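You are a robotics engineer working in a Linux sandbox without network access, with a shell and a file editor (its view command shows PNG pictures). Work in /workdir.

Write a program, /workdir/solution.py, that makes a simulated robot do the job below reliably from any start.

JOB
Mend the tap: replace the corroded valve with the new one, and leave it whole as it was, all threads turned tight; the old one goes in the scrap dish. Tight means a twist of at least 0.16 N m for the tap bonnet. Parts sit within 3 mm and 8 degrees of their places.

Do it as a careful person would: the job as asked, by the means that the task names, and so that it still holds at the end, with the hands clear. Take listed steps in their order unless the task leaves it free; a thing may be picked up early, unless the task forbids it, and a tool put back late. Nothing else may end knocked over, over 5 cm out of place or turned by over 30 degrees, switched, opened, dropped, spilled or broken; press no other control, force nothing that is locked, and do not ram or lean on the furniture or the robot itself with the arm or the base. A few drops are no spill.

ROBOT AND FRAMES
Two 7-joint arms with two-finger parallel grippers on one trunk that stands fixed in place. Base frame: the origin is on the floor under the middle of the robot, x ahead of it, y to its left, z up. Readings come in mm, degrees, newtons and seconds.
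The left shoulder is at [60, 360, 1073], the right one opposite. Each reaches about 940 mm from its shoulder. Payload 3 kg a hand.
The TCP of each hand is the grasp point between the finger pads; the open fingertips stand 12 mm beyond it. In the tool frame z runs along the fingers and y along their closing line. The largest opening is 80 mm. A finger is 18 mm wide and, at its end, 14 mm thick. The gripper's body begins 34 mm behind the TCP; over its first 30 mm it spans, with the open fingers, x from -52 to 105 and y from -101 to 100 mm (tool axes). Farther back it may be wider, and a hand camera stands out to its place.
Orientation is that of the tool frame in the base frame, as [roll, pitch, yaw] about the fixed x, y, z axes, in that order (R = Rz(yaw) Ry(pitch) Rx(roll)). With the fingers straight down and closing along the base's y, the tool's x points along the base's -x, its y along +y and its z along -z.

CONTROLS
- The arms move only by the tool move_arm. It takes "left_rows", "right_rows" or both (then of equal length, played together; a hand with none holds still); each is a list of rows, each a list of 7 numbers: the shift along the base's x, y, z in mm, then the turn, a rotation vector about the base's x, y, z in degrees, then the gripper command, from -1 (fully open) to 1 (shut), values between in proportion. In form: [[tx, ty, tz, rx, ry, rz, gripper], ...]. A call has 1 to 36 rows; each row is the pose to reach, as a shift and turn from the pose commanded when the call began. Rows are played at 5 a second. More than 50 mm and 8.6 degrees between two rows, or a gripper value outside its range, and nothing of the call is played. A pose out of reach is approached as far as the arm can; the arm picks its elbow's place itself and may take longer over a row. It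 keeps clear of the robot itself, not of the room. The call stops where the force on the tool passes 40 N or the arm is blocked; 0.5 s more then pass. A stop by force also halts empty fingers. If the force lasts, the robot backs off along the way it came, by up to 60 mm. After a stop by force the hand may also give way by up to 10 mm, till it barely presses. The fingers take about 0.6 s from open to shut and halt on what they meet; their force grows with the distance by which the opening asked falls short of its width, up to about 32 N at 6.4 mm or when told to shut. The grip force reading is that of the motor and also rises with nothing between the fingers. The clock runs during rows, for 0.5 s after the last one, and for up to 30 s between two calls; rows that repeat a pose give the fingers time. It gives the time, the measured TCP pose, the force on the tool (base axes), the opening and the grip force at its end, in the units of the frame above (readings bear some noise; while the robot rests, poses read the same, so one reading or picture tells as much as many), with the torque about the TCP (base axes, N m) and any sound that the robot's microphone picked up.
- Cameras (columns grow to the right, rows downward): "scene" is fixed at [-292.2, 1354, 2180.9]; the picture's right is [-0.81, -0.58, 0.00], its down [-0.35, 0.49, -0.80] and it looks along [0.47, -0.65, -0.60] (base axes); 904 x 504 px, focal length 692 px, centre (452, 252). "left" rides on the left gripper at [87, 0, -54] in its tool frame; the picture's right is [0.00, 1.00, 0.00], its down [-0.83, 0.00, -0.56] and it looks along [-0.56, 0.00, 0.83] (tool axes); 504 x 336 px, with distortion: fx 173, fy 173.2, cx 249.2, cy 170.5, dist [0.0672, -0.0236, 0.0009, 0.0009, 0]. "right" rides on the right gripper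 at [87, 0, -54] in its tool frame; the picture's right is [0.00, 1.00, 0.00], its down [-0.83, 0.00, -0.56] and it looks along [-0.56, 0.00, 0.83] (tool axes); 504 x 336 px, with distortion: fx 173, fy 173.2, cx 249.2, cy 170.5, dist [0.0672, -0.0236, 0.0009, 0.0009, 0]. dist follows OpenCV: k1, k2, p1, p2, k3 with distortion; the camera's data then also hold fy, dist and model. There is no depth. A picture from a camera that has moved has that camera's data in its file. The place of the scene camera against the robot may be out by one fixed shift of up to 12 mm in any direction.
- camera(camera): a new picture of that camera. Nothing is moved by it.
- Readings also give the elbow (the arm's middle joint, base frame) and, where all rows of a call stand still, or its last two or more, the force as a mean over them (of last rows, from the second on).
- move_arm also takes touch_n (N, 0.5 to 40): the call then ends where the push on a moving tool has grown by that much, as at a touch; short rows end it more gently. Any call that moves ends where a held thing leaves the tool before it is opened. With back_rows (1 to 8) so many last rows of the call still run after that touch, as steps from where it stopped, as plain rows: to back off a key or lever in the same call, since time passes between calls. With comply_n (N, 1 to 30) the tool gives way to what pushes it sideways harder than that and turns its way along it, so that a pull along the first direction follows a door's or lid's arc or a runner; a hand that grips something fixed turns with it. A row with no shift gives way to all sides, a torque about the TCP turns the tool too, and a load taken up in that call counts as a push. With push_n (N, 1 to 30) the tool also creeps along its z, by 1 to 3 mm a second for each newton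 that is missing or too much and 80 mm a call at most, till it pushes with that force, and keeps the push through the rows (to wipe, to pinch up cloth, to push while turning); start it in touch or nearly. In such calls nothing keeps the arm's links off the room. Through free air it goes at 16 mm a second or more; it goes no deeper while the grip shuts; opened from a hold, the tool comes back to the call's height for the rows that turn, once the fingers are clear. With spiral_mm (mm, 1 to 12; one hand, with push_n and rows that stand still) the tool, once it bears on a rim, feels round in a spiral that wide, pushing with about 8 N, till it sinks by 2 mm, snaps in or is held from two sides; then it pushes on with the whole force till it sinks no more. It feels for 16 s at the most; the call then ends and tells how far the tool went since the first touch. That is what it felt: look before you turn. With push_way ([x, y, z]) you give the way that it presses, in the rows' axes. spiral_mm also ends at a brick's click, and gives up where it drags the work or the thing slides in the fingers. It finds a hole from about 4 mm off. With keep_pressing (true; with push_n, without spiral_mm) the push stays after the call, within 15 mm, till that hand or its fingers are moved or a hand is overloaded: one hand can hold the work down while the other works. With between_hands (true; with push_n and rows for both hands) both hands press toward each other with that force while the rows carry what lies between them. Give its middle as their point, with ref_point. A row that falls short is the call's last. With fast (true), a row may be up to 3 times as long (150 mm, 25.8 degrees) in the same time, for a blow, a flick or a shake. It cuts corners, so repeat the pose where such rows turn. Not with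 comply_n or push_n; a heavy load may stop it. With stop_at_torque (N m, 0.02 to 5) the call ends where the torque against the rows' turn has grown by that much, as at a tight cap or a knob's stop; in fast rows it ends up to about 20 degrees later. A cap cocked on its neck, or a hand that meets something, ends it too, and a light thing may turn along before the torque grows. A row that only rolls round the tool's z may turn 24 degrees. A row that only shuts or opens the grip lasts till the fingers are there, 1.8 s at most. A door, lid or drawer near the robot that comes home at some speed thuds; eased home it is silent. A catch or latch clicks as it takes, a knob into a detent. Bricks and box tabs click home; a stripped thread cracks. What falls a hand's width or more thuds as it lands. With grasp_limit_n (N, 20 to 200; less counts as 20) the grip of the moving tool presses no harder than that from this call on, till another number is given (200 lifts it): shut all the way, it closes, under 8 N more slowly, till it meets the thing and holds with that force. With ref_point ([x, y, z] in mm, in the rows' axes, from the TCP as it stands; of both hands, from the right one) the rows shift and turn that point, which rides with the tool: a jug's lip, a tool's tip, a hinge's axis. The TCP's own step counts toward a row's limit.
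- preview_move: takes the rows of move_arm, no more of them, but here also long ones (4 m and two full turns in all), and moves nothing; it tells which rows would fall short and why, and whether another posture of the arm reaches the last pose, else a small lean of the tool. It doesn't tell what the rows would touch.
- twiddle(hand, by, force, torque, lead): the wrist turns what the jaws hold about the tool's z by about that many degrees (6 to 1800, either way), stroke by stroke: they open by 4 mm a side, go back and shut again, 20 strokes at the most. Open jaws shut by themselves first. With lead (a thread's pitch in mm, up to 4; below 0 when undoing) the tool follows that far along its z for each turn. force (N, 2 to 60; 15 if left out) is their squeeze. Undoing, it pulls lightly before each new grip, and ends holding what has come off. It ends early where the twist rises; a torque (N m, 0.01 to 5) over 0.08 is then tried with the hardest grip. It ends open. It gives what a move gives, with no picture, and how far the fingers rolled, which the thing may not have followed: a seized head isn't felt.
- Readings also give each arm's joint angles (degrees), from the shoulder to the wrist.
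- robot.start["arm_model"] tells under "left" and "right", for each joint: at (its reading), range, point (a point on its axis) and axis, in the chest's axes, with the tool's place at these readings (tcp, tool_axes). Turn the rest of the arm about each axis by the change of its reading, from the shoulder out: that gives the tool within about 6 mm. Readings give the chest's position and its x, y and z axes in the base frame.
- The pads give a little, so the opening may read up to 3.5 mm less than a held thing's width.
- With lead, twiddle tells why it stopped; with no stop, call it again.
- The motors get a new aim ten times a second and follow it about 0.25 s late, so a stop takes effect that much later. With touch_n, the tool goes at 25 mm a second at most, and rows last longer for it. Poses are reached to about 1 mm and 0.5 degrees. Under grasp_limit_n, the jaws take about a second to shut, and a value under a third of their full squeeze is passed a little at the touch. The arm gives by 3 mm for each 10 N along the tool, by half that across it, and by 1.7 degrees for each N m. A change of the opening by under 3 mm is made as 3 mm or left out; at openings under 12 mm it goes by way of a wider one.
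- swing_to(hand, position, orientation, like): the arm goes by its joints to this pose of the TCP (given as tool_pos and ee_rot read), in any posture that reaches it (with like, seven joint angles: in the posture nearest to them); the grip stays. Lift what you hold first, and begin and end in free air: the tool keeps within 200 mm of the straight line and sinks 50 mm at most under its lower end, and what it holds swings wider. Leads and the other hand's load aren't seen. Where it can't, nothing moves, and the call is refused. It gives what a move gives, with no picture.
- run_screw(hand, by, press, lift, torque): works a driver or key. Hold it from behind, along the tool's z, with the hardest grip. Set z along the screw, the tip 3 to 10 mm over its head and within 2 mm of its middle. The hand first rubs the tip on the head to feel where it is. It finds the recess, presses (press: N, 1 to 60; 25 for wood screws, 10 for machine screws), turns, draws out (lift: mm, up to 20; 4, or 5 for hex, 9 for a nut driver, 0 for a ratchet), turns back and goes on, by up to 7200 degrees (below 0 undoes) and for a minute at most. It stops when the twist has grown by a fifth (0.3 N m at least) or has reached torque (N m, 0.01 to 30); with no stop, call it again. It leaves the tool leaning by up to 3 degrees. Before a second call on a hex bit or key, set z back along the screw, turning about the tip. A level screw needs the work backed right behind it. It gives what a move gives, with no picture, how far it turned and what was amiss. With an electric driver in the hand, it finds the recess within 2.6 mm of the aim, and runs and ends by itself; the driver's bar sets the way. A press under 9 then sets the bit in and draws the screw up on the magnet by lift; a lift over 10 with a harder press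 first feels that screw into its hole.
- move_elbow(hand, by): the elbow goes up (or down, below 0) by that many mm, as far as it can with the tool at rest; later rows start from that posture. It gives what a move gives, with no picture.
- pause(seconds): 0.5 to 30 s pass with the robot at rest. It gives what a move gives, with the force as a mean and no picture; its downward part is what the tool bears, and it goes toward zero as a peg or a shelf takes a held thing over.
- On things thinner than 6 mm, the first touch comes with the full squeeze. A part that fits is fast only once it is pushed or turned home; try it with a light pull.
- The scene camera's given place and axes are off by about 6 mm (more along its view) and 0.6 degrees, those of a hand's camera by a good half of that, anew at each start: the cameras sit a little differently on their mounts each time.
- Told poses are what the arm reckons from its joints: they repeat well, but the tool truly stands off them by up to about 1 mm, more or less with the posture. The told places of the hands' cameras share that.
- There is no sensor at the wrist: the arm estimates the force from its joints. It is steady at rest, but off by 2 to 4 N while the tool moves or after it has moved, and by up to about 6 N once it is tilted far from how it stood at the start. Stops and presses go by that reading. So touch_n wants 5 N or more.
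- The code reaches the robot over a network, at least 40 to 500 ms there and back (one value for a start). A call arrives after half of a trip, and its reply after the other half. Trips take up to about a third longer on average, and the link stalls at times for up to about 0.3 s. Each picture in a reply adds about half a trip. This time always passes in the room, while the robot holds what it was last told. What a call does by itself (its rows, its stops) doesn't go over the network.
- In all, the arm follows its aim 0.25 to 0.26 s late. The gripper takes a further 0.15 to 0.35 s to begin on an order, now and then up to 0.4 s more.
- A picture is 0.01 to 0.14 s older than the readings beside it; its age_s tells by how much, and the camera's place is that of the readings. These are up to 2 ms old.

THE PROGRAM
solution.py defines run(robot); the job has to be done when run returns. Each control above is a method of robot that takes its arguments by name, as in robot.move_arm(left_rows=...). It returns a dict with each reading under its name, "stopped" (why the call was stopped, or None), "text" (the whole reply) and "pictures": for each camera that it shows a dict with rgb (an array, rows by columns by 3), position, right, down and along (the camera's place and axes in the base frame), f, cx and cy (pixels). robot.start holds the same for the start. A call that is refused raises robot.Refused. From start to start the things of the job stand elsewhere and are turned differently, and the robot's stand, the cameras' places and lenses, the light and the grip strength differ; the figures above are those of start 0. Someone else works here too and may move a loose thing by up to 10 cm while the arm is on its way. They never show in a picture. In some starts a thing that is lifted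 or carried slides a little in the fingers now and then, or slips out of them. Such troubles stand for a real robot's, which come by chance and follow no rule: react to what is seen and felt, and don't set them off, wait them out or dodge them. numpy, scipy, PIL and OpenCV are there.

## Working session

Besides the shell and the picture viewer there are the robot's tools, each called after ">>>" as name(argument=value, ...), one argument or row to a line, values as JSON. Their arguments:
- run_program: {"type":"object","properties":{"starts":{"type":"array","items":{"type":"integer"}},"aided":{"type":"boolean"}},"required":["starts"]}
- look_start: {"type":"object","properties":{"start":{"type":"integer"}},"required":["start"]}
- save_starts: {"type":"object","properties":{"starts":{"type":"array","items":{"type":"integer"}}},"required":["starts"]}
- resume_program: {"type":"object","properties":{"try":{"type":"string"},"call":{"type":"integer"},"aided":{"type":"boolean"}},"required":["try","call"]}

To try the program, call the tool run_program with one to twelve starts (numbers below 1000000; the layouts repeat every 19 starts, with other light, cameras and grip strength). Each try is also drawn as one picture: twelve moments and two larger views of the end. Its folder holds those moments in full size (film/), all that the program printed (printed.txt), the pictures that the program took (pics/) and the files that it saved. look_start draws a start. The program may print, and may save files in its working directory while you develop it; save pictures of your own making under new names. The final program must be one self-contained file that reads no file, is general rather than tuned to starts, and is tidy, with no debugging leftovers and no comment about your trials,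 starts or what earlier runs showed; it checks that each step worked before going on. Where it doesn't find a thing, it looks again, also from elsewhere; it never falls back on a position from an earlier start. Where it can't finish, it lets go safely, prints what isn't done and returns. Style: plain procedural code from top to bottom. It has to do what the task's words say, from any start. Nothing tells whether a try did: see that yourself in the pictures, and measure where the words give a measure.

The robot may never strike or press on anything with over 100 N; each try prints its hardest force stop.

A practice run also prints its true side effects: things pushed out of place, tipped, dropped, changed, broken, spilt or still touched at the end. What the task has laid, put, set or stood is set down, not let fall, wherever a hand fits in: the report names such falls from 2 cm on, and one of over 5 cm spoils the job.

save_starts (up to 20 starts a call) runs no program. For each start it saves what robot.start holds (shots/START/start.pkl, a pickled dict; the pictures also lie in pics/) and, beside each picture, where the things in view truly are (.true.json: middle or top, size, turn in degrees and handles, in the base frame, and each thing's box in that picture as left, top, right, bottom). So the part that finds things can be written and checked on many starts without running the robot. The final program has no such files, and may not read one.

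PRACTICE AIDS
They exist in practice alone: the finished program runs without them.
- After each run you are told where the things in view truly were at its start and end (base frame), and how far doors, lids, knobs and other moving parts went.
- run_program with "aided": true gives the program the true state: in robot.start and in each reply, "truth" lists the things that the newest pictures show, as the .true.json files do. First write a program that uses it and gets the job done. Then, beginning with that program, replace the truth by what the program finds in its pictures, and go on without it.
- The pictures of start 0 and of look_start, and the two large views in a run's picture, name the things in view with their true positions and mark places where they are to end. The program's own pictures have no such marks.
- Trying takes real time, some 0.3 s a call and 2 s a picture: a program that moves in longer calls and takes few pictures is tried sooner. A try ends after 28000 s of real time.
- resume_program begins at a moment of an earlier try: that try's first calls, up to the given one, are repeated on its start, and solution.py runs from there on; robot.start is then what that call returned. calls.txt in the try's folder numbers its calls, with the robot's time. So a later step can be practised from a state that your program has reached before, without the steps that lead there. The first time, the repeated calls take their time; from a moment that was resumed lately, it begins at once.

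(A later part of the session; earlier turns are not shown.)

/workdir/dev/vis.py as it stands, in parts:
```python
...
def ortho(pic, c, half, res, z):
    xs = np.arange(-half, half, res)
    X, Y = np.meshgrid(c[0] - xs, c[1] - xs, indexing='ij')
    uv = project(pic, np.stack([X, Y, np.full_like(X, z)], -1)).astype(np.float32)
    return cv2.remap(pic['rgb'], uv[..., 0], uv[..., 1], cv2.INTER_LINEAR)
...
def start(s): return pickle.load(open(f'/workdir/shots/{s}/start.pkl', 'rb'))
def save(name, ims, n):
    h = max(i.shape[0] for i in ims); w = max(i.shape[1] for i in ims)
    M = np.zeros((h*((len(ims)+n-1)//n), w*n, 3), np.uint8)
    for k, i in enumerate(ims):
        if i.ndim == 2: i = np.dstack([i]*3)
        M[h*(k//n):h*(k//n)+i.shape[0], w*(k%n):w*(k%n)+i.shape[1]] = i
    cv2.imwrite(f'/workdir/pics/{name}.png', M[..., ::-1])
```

```bash
cd /workdir; ls; ls dev runs pics | head -120; cat dev/base.py; cat dev/vis.py; cat dev/t2.py
```

```text
dev
pics
runs
shots
solution.py
start0
dev:
base.py
e1.py
e2.py
e3.py
e4.py
e5.py
e6.py
e7.py
e8.py
mont.py
t1.py
t2.py
vis.py

pics:
a.png
m_left_0.png
m_right_0.png
m_scene_0.png
m_scene_12.png
m_scene_18.png
m_scene_6.png
z1.png

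runs:
002_start5
003_start5
004_start5
005_start5
006_start3
007_start7
008_start7
009_start7
010_start7
011_start7
012_start7
013_start7
014_start7
015_start7
import numpy as np, pickle, time
from scipy.spatial.transform import Rotation as Rot
S = {}
LOG = []
def note(r, tag='', h='left'):
    S['r'] = r
    c = S.get('c'+h)
    e = '' if c is None else np.round(np.array(r[h+'_tool_pos']) - c[0], 1)
    print(f"{tag:7s}", 't', r['time'], 'pos', r[h+'_tool_pos'], 'err', e, 'rot', r[h+'_ee_rot'], 'F', r[h+'_wrist_force'], 'T', r[h+'_torque'], 'gap', r[h+'_finger_gap'], r[h+'_finger_force'], (r['stopped'] or '')[:12])
    extra = [l for l in r['text'].split('\n') if not l.startswith(('left_', 'right_', 'chest', 'time', 'left joints', 'right joints'))]
    if extra: print('     ', extra)
    LOG.append((tag, r))
    return r
def pose(h='left'):
    r = S['r']
    return np.array(r[h+'_tool_pos']), Rot.from_euler('xyz', r[h+'_ee_rot'], degrees=True)
def begin(robot):
    note(robot.start)
    for h in ('left', 'right'):
        S['c'+h] = pose(h)
        S['g'+h] = -1 if robot.start[h+'_finger_force'] < 5 and robot.start[h+'_finger_gap'] > 70 else (1 if robot.start[h+'_finger_force'] > 10 else gap2g(robot.start[h+'_finger_gap']))
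def cmd(h='left'): return S['c'+h][0].copy(), S['c'+h][1]
def down(yaw=0, tilt=0):
    return Rot.from_euler('z', yaw, degrees=True) * Rot.from_euler('y', -tilt, degrees=True) * Rot.from_matrix(np.diag([-1., 1, -1]))
def play(robot, rows, h='left', tag='go', **kw):
    p0, R0 = cmd(h)
    r = robot.move_arm(**{h+'_rows': [[float(x) for x in r] for r in rows]}, **kw)
    S['r'] = r
    S['g'+h] = rows[-1][6]
    if r['stopped'] or 'push_n' in kw or 'comply_n' in kw: S['c'+h] = pose(h)
    else: S['c'+h] = (p0 + rows[-1][:3], Rot.from_rotvec(rows[-1][3:6], degrees=True) * R0)
    return note(r, tag, h)
def go(robot, p=None, R=None, g=None, h='left', step=30, astep=8, tag='go', hold=0, **kw):
    p0, R0 = cmd(h)
    if g is None: g = S['g'+h]
    d = np.zeros(3) if p is None else np.array(p, float) - p0
    w = np.zeros(3) if R is None else (R * R0.inv()).as_rotvec(degrees=True)
    n = int(max(1, np.ceil(np.linalg.norm(d) / step), np.ceil(np.linalg.norm(w) / astep)))
    rows = [[*(d * k / n), *(w * k / n), g] for k in range(1, n + 1)]
    rows += [rows[-1]] * hold
    return play(robot, rows, h, tag, **kw)
def turn(robot, ang, dz=0, astep=8, **kw):
    n = int(np.ceil(abs(ang) / astep))
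    return play(robot, [[0,0,dz*i/n,0,0,ang*i/n,S['gleft']] for i in range(1,n+1)], tag='turn', **kw)
def grip(robot, g, h='left', **kw):
    return play(robot, [[0,0,0,0,0,0,g]], h, 'grip', **kw)
def gap2g(gap): return 1 - gap / 40
def snap(robot, c='left', tag='cam'):
    r = robot.camera(camera=c)
    r['pose'] = {k: v for k, v in S['r'].items() if k.startswith(('left_', 'right_'))}
    LOG.append((tag, r))
    return r
def dump():
    pickle.dump(LOG, open('log.pkl', 'wb'))
def truth(name):
    for tag, r in LOG[::-1]:
        for x in r.get('truth') or []:
            if x['name'] == name: return x
def show(*names):
    t = LOG[-1][1].get('truth') or []
    for x in t:
        if (x['name'] in names) if names else not x['name'].startswith(('siph', 'parts', 'tap leaf', 'scrap', 'ring')): print('   TRUTH', *x.values())
import numpy as np, cv2, pickle, glob, json
from scipy.spatial.transform import Rotation as Rot
def axes(pic): return np.array([pic['right'], pic['down'], pic['along']], float)
def project(pic, P):
    q = (np.asarray(P, float) - pic['position']) @ axes(pic).T
    z = np.maximum(q[..., 2], 1e-3)
    x, y = q[..., 0] / z, q[..., 1] / z
    if 'dist' in pic:
        k1, k2, p1, p2, k3 = pic['dist']
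        r2 = x*x + y*y
        rr = np.minimum(r2, 3.2)
        k = 1 + rr*(k1 + rr*(k2 + rr*k3))
        x, y = x*k + 2*p1*x*y + p2*(r2 + 2*x*x), y*k + p1*(r2 + 2*y*y) + 2*p2*x*y
    return np.stack([pic['f']*x + pic['cx'], pic.get('fy', pic['f'])*y + pic['cy']], -1)
def ortho(pic, c, half, res, z):
    xs = np.arange(-half, half, res)
    X, Y = np.meshgrid(c[0] - xs, c[1] - xs, indexing='ij')
    uv = project(pic, np.stack([X, Y, np.full_like(X, z)], -1)).astype(np.float32)
    return cv2.remap(pic['rgb'], uv[..., 0], uv[..., 1], cv2.INTER_LINEAR)
def logpics(run, cam='left'):
    L = pickle.load(open(f'/workdir/runs/{run}/log.pkl', 'rb'))
    out = []
    for tag, r in L:
        if cam in (r.get('pictures') or {}):
            p = dict(r['pictures'][cam]); p['pose'] = r.get('pose', r); p['truth'] = r.get('truth'); p['tag'] = tag
            out.append(p)
    return out
def start(s): return pickle.load(open(f'/workdir/shots/{s}/start.pkl', 'rb'))
def save(name, ims, n):
    h = max(i.shape[0] for i in ims); w = max(i.shape[1] for i in ims)
    M = np.zeros((h*((len(ims)+n-1)//n), w*n, 3), np.uint8)
    for k, i in enumerate(ims):
        if i.ndim == 2: i = np.dstack([i]*3)
        M[h*(k//n):h*(k//n)+i.shape[0], w*(k%n):w*(k%n)+i.shape[1]] = i
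    cv2.imwrite(f'/workdir/pics/{name}.png', M[..., ::-1])
from vis import *
from scipy.optimize import least_squares
def patch(pic, P, half, res):
    xs = np.arange(-half, half+res/2, res)
    X, Y = np.meshgrid(P[0]+xs, P[1]+xs, indexing='ij')
    uv = project(pic, np.stack([X, Y, np.full_like(X, P[2])], -1)).astype(np.float32)
    h, w = pic['rgb'].shape[:2]
    if uv[...,0].min()<1 or uv[...,1].min()<1 or uv[...,0].max()>w-2 or uv[...,1].max()>h-2: return None
    return cv2.remap(pic['rgb'].astype(np.float32), uv[...,0], uv[...,1], cv2.INTER_CUBIC)
def bolt(pic, P, rad, reach):
    res=.5; ro = rad+3
    im = patch(pic, P, ro+reach, res)
    if im is None: return None
    g = im[...,2]
    xs = np.arange(-ro, ro+res/2, res); r = np.hypot(*np.meshgrid(xs, xs))
    T = np.clip((rad - r)/2+.5, 0, 1).astype(np.float32)
    m = cv2.matchTemplate(g, T, cv2.TM_CCOEFF_NORMED, mask=(r<=ro).astype(np.float32))
    i, j = np.unravel_index(m.argmax(), m.shape)
    if min(i,j)==0 or max(i,j)==len(m)-1 or m[i,j]<.85: return None
    di = (m[i+1,j]-m[i-1,j])/2/(2*m[i,j]-m[i+1,j]-m[i-1,j]); dj=(m[i,j+1]-m[i,j-1])/2/(2*m[i,j]-m[i,j+1]-m[i,j-1])
    return project(pic, P+[(i+di)*res-reach, (j+dj)*res-reach, 0]), m[i,j]
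def mounted(pic, m):
    A = axes(pic)
    B = Rot.from_rotvec(m[3:], degrees=True).as_matrix().T @ A
    return dict(pic, position=pic['position']+m[:3]@A, right=B[0], down=B[1], along=B[2])
sets=[(logpics('003_start5'), (630,140)), (sum([logpics(f'{r}_start7') for r in ('008','009','010')],[]), (680,140))]
def geom(g): return np.array([[-g[0],-g[1],g[2]],[-g[0],g[1],g[2]],[g[0],-g[1],g[2]],[g[0],g[1],g[2]],[-g[3],g[4],g[5]],[g[3],g[4],g[5]]])
x=np.r_[27.5,86,749,13,56,825,np.zeros(12)]
for it,reach in enumerate([7,3,2]):
    obs=[]
    for s,(ps,c) in enumerate(sets):
        for k,p in enumerate(ps):
            q=mounted(p,x[6+6*s:12+6*s])
            for b,P in enumerate(geom(x)+[*c,0]):
                if np.linalg.norm(P-q['position'])>300: continue
                f=bolt(q,P,5.3 if b<4 else 4.2,reach)
                if f: obs.append((s,k,b,f[0],f[1]))
    def res(x):
        return np.concatenate([project(mounted(sets[s][0][k],x[6+6*s:12+6*s]), geom(x)[b]+[*sets[s][1],0])-uv for s,k,b,uv,_ in obs])
    r=least_squares(res,x,loss='soft_l1',f_scale=.3); x=r.x
    print(len(obs),np.round(x,2),np.sqrt(np.mean(r.fun**2)))
e=r.fun.reshape(-1,2)
for s in (0,1):
  for k in sorted({o[1] for o in obs if o[0]==s}):
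    print(s,k,' '.join(f"{o[2]}:{d[0]:+.2f},{d[1]:+.2f}({o[4]:.2f})" for o,d in zip(obs,e) if o[:2]==(s,k)))
```

```bash
cd /workdir; cat dev/mont.py; ls shots/0 shots/0/pics; cat shots/0/pics/*scene*.true.json | head -80
```

```text
import sys
from PIL import Image
out=sys.argv[1]; n=int(sys.argv[2]); sc=float(sys.argv[3]); files=sys.argv[4:]
crop=None
if files[0].startswith('crop='):
    crop=[int(x) for x in files[0][5:].split(',')]; files=files[1:]
ims=[Image.open(f).convert('RGB') for f in files]
if crop: ims=[i.crop(crop) for i in ims]
ims=[i.resize((int(i.width*sc),int(i.height*sc)),Image.BICUBIC) for i in ims]
w=max(i.width for i in ims); h=max(i.height for i in ims)
M=Image.new('RGB',(w*n,h*((len(ims)+n-1)//n)))
for k,i in enumerate(ims): M.paste(i,(w*(k%n),h*(k//n)))
M.save(out)
shots/0:
pics
start.pkl

shots/0/pics:
000_left.json
000_left.png
000_left.true.json
000_right.json
000_right.png
000_right.true.json
000_scene.json
000_scene.png
000_scene.true.json
{"time_s": 0.0, "things": [{"name": "new valve", "centre": [651.0, 87.0, 762.0], "size": [17.0, 17.0, 44.0], "yaw": -177.0, "tilt": 0, "foot_top_z": [740.0, 784.0], "box": [450, 299, 456, 312]}, {"name": "tap bonnet", "centre": [730.0, 140.0, 842.0], "size": [52.0, 36.0, 64.0], "yaw": -90.0, "tilt": 0, "foot_top_z": [810.0, 874.0], "box": [414, 272, 427, 296]}, {"name": "scrap", "top": [684.0, -100.0, 744.0], "size": [104.0, 84.0], "yaw": -83.0}, {"name": "scrap dish", "centre": [684.0, -100.0, 751.0], "size": [110.0, 90.0, 22.0], "yaw": -83.0, "tilt": 0, "foot_top_z": [740.0, 762.0], "box": [467, 263, 498, 288]}]}
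```

View /workdir/start0/pics/000_scene.png

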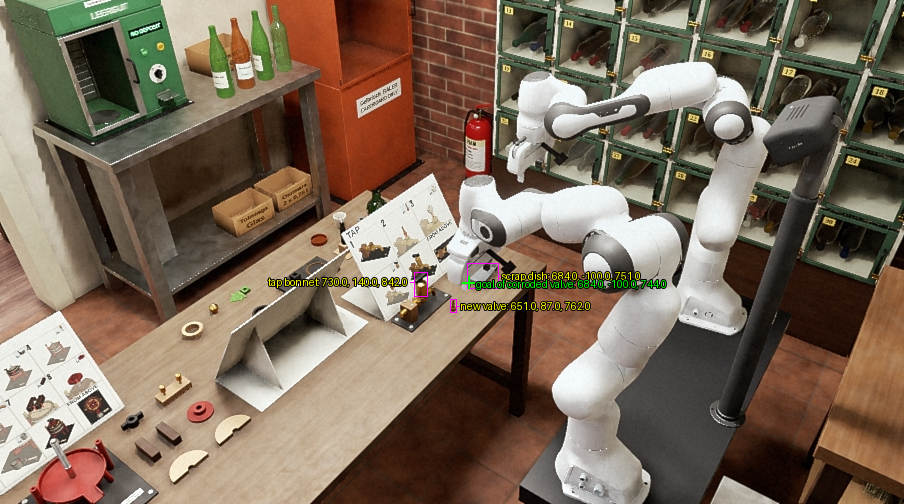

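View /workdir/pics/m_left_0.png

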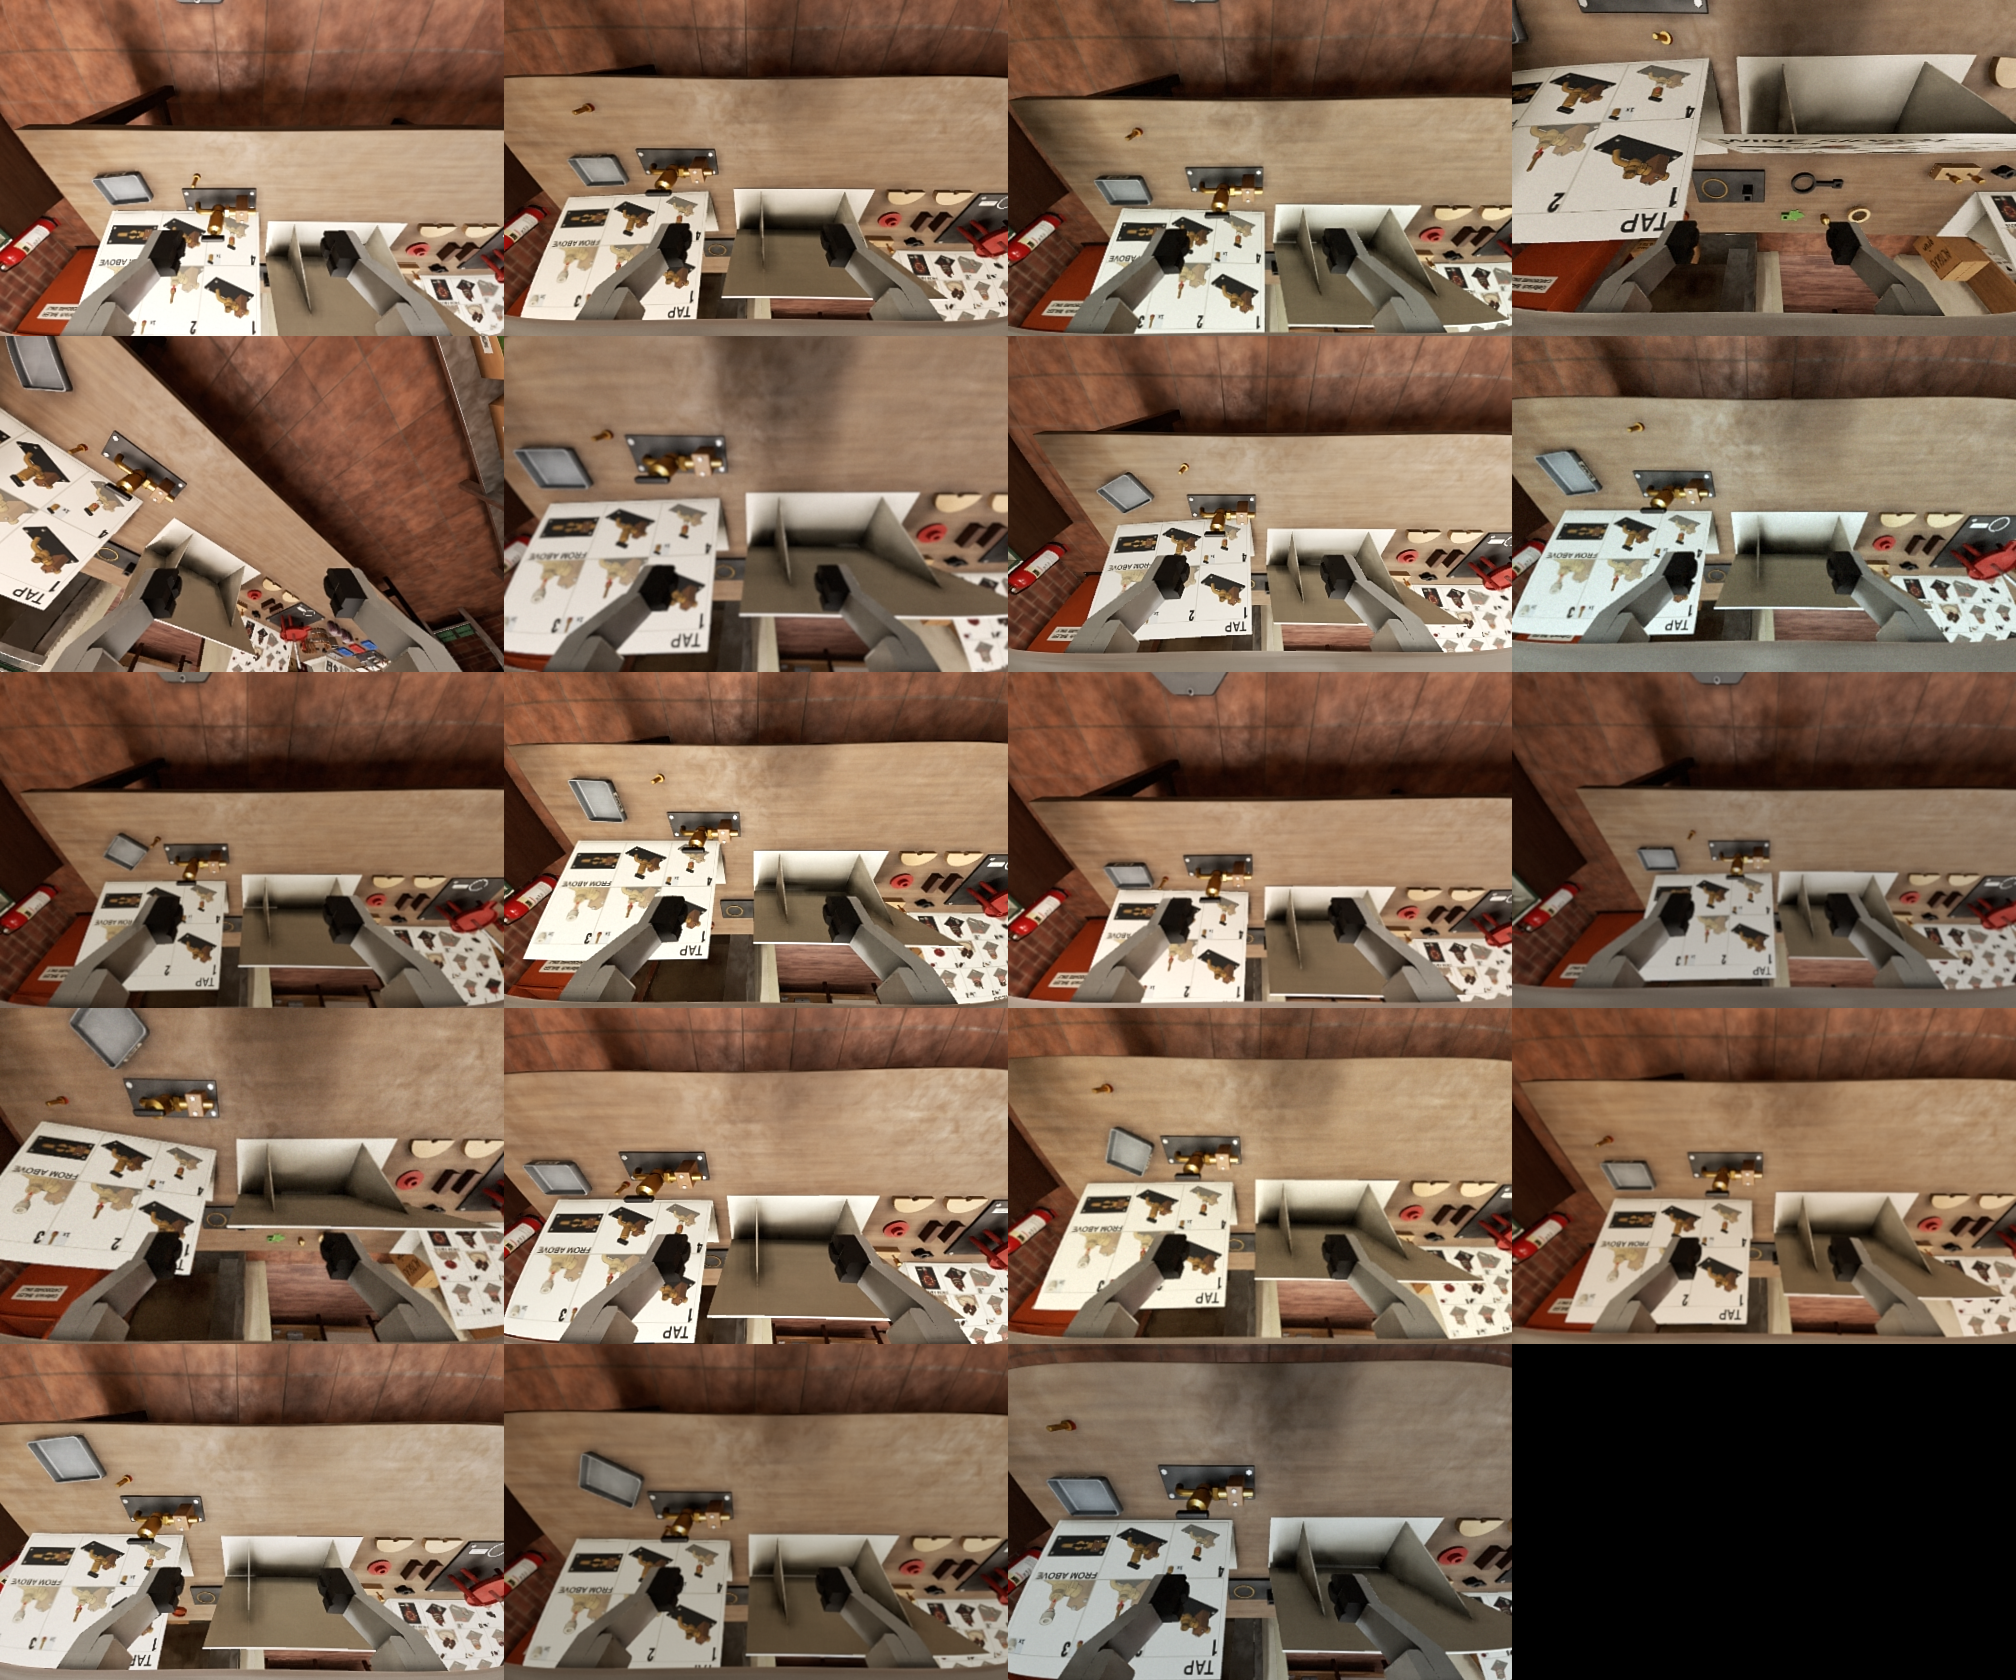

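```bash
cd /workdir; python - <<'E'
import json,pickle,glob
import numpy as np
for s in range(19):
    T={}
    for f in glob.glob(f'shots/{s}/pics/*.true.json'):
        for t in json.load(open(f))['things']: T[t['name']]=t
    st=pickle.load(open(f'shots/{s}/start.pkl','rb'))
    print(s,'L',st['left_tool_pos'],'R',st['right_tool_pos'])
    print('   ', ' | '.join(f"{k}:{[int(x) for x in (t.get('centre') or t.get('top'))[:2]]} y{t.get('yaw')}" for k,t in sorted(T.items()) if k not in('scrap',)))
E
```

```text
0 L [474.9, 221.9, 1052.6] R [546.9, -150.7, 1156.8]
    new valve:[651, 87] y-177.0 | scrap dish:[684, -100] y-83.0 | tap bonnet:[730, 140] y-90.0
1 L [571.7, 341.1, 1090.9] R [604.0, -219.3, 1134.3]
    new valve:[590, -20] y103.0 | scrap dish:[753, -70] y-88.0 | tap bonnet:[730, 140] y-90.0
2 L [487.6, 273.2, 1065.5] R [664.7, -129.2, 1060.3]
    new valve:[546, 11] y55.0 | scrap dish:[710, -80] y-90.0 | tap bonnet:[680, 190] y-90.0 | tap leaflet:[890, 82] y-93.0
3 L [557.3, 277.0, 1061.6] R [556.5, -124.4, 1064.6]
    new valve:[451, 114] y153.0 | parts holder:[770, -78] y90.0 | ring arm:[760, 424] y90.0 | scrap dish:[410, -180] y-90.0 | siphon flask:[770, -160] y-90.0 | siphon foot:[770, 190] y90.0 | siphon leaflet:[571, 440] y90.0 | tap bonnet:[380, 90] y-90.0 | tap leaflet:[587, -23] y-87.0
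4 L [583.4, 356.5, 1152.4] R [611.8, -175.2, 1098.3]
    new valve:[628, -58] y116.0 | scrap dish:[454, -57] y-4.0 | siphon flask:[785, -375] y-135.0 | tap bonnet:[686, 78] y-135.0 | tap leaflet:[701, -180] y-137.0
5 L [597.2, 294.9, 1070.5] R [581.7, -187.4, 1081.7]
    new valve:[590, 8] y-74.0 | scrap dish:[660, -130] y-90.0 | siphon leaflet:[821, 490] y90.0 | tap bonnet:[630, 140] y-90.0 | tap leaflet:[843, 7] y-88.0
6 L [516.4, 240.7, 1125.3] R [638.9, -167.1, 1108.1]
    new valve:[605, 56] y-168.0 | scrap dish:[684, -120] y-63.0 | tap bonnet:[730, 140] y-90.0 | tap leaflet:[883, 17] y-85.0
7 L [545.3, 371.6, 1121.3] R [522.0, -184.6, 1097.7]
    new valve:[535, 99] y-25.0 | scrap dish:[647, -111] y-171.0 | tap bonnet:[680, 140] y-90.0
8 L [465.2, 309.8, 1141.1] R [589.5, -203.3, 1157.9]
    new valve:[671, 29] y-166.0 | scrap dish:[715, -75] y-44.0 | tap bonnet:[730, 140] y-90.0
9 L [573.7, 282.3, 1138.5] R [627.2, -219.0, 1123.6]
    new valve:[600, 52] y-92.0 | scrap dish:[658, -116] y177.0 | tap bonnet:[730, 140] y-90.0 | tap leaflet:[880, -36] y-90.0
10 L [414.8, 308.6, 1087.0] R [606.1, -104.4, 1143.4]
    new valve:[733, 13] y146.0 | scrap dish:[710, -80] y-90.0 | tap bonnet:[680, 190] y-90.0
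11 L [470.5, 209.1, 1154.5] R [515.7, -163.6, 1090.5]
    new valve:[661, -2] y179.0 | scrap dish:[760, -130] y-90.0 | tap bonnet:[730, 140] y-90.0
12 L [634.6, 265.5, 1136.7] R [621.1, -214.5, 1155.5]
    new valve:[636, -163] y-104.0 | siphon leaflet:[821, 440] y90.0 | tap bonnet:[630, 90] y-90.0 | tap leaflet:[815, -51] y-100.0
13 L [597.4, 362.3, 1072.3] R [496.3, -162.8, 1056.5]
    new valve:[784, 18] y-134.0 | scrap dish:[760, -130] y-90.0 | siphon leaflet:[921, 490] y90.0 | tap bonnet:[730, 140] y-90.0
14 L [566.3, 232.6, 1116.9] R [586.9, -186.9, 1118.7]
    new valve:[537, -85] y64.0 | scrap dish:[686, -96] y148.0 | tap bonnet:[680, 90] y-90.0 | tap leaflet:[881, -48] y-89.0
15 L [535.5, 340.8, 1107.3] R [634.7, -128.7, 1125.6]
    new valve:[607, -42] y121.0 | scrap dish:[710, -30] y-90.0 | tap bonnet:[680, 240] y-90.0
16 L [565.9, 316.1, 1085.8] R [509.4, -176.6, 1080.8]
    new valve:[644, 26] y169.0 | scrap dish:[600, -75] y96.0 | tap bonnet:[730, 90] y-90.0
17 L [586.1, 288.3, 1067.9] R [501.6, -125.1, 1138.6]
    new valve:[802, 59] y56.0 | scrap dish:[664, -22] y58.0 | tap bonnet:[730, 140] y-90.0
18 L [607.1, 196.8, 1054.8] R [594.9, -300.4, 1079.5]
    new valve:[569, -143] y129.0 | scrap dish:[710, -180] y-90.0 | siphon leaflet:[871, 440] y90.0 | tap bonnet:[680, 90] y-90.0 | tap leaflet:[875, -79] y-90.0
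```

```bash
cd /workdir; ls runs/003_start5/pics runs/008_start7/pics runs/009_start7/pics runs/010_start7/pics | grep -v json; python dev/mont.py pics/a.png 3 1.3 $(ls runs/009_start7/pics/*left.png | head -12)
```

```text
runs/003_start5/pics:
000_left.png
000_right.png
000_scene.png
002_left.png
004_left.png
007_left.png
009_left.png
012_left.png
014_left.png
016_left.png
017_scene.png
025_left.png
026_scene.png

runs/008_start7/pics:
076_left.png
078_left.png
081_left.png
084_left.png
087_left.png
089_left.png
091_left.png
094_left.png
097_left.png
099_left.png
102_left.png
105_left.png

runs/009_start7/pics:
098_left.png
101_left.png
103_left.png
107_left.png
110_left.png
112_left.png
117_left.png
119_left.png
122_left.png
124_left.png
125_right.png

runs/010_start7/pics:
128_left.png
132_left.png
135_left.png
137_left.png
139_left.png
141_left.png
146_left.png
148_left.png
151_left.png
159_left.png
162_left.png
165_left.png
173_left.png
175_left.png
```

View /workdir/pics/a.png

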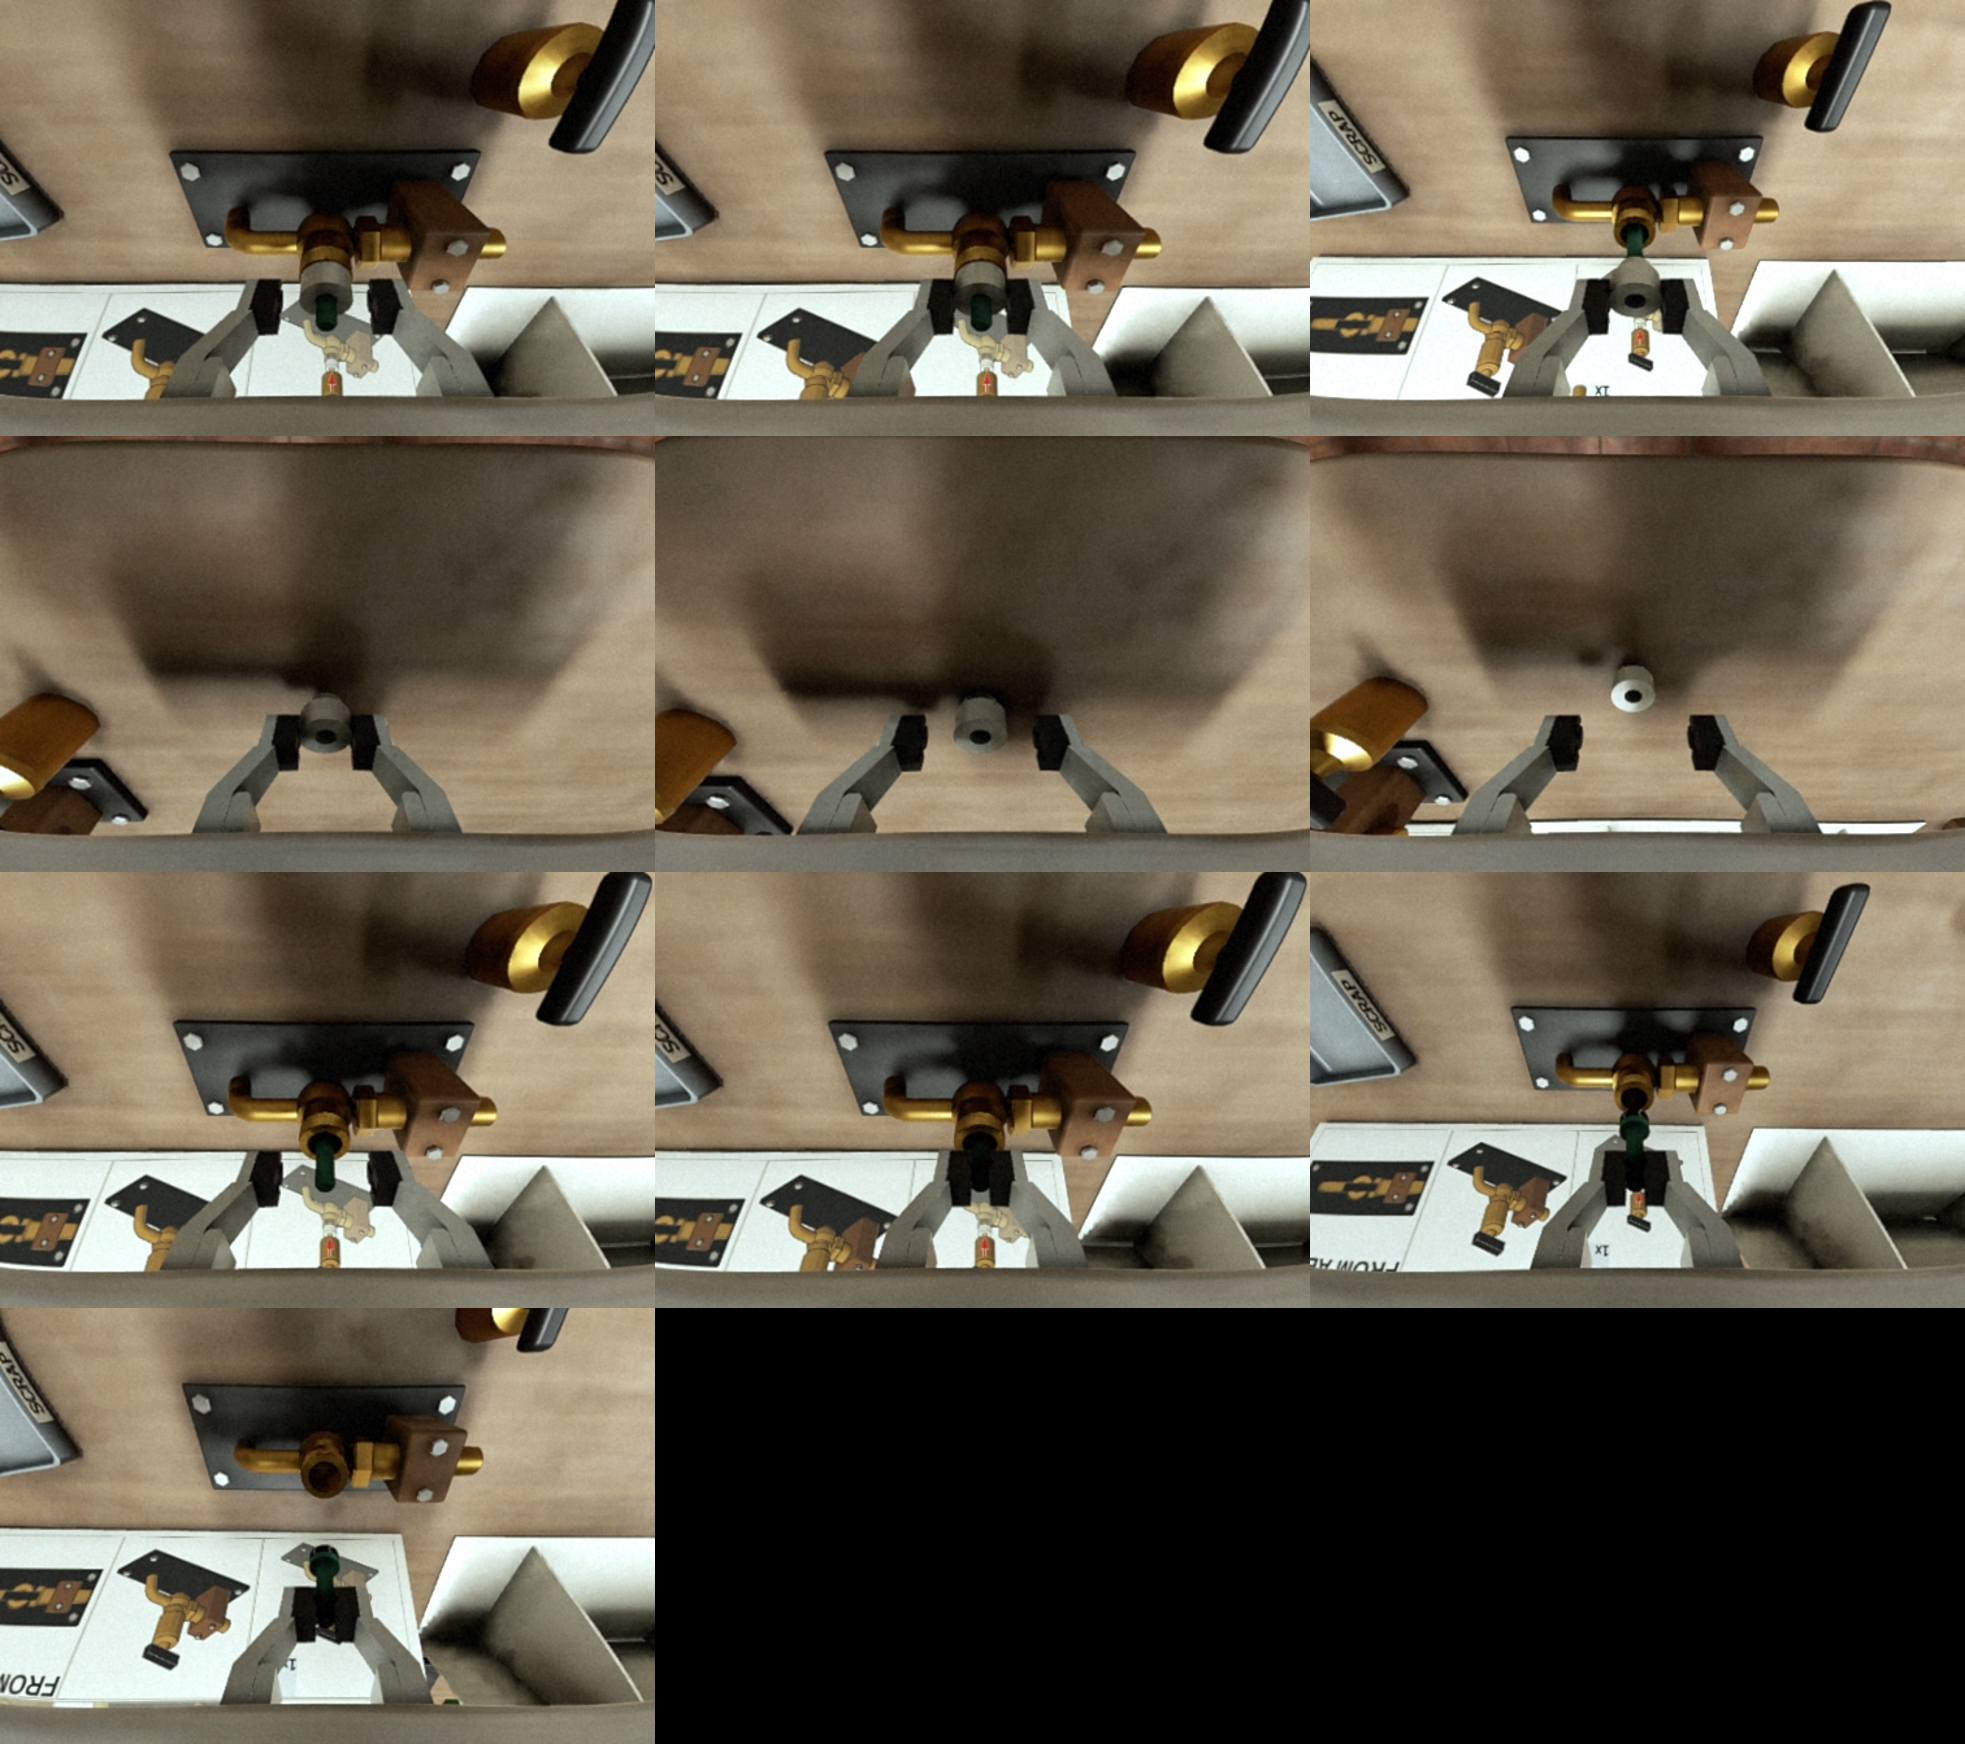

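```bash
cd /workdir/dev; cat > t3.py <<'E'
from vis import *
import sys
ims=[]
for s in (0,3,5,7,11,12,16,18):
    st=start(s); p=st['pictures']['left']
    T={t['name']:t for f in glob.glob(f'/workdir/shots/{s}/pics/*.true.json') for t in json.load(open(f))['things']}
    c=np.array(T['tap bonnet']['centre'][:2])
    o=ortho(p,c-[40,0],400,2,740)
    f=cv2.GaussianBlur(o.astype(np.float32),(0,0),.7)+4
    L=np.log(f); u=L[...,0]-L[...,1]; v=L[...,1]-L[...,2]
    m=np.s_[230:260,100:200]
    u0,v0=np.median(u[m]),np.median(v[m]); print(s,u0,v0,np.median(f[m],axis=(0,1)), u[m].std(), v[m].std())
    ims+=[o,np.clip(128+(u-u0)*400,0,255).astype(np.uint8),np.clip(128+(v-v0)*300,0,255).astype(np.uint8)]
save('a',ims,6)
E
python t3.py
```

```text
0 0.12351298 0.15536404 [215.40717 190.5407  163.10849] 0.012739047 0.019366655
3 0.0 0.0 [4. 4. 4.] 0.0 0.0
5 0.20642757 0.19348621 [120.55861   97.477844  80.47095 ] 0.024209406 0.022429178
7 0.07834506 0.16272616 [174.24167 160.85852 136.10529] 0.020618863 0.023038626
11 0.15987206 0.18678927 [149.74219 127.64228 105.7946 ] 0.018119987 0.018932903
12 0.22942209 0.24402046 [153.02628 121.25371  94.89748] 0.039564647 0.039911326
16 0.12348318 0.16172385 [194.74762 171.71881 145.62714] 0.01614924 0.0238145
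18 0.14134002 0.15655756 [106.22191  92.41902  78.96303] 0.018055782 0.020682232
```

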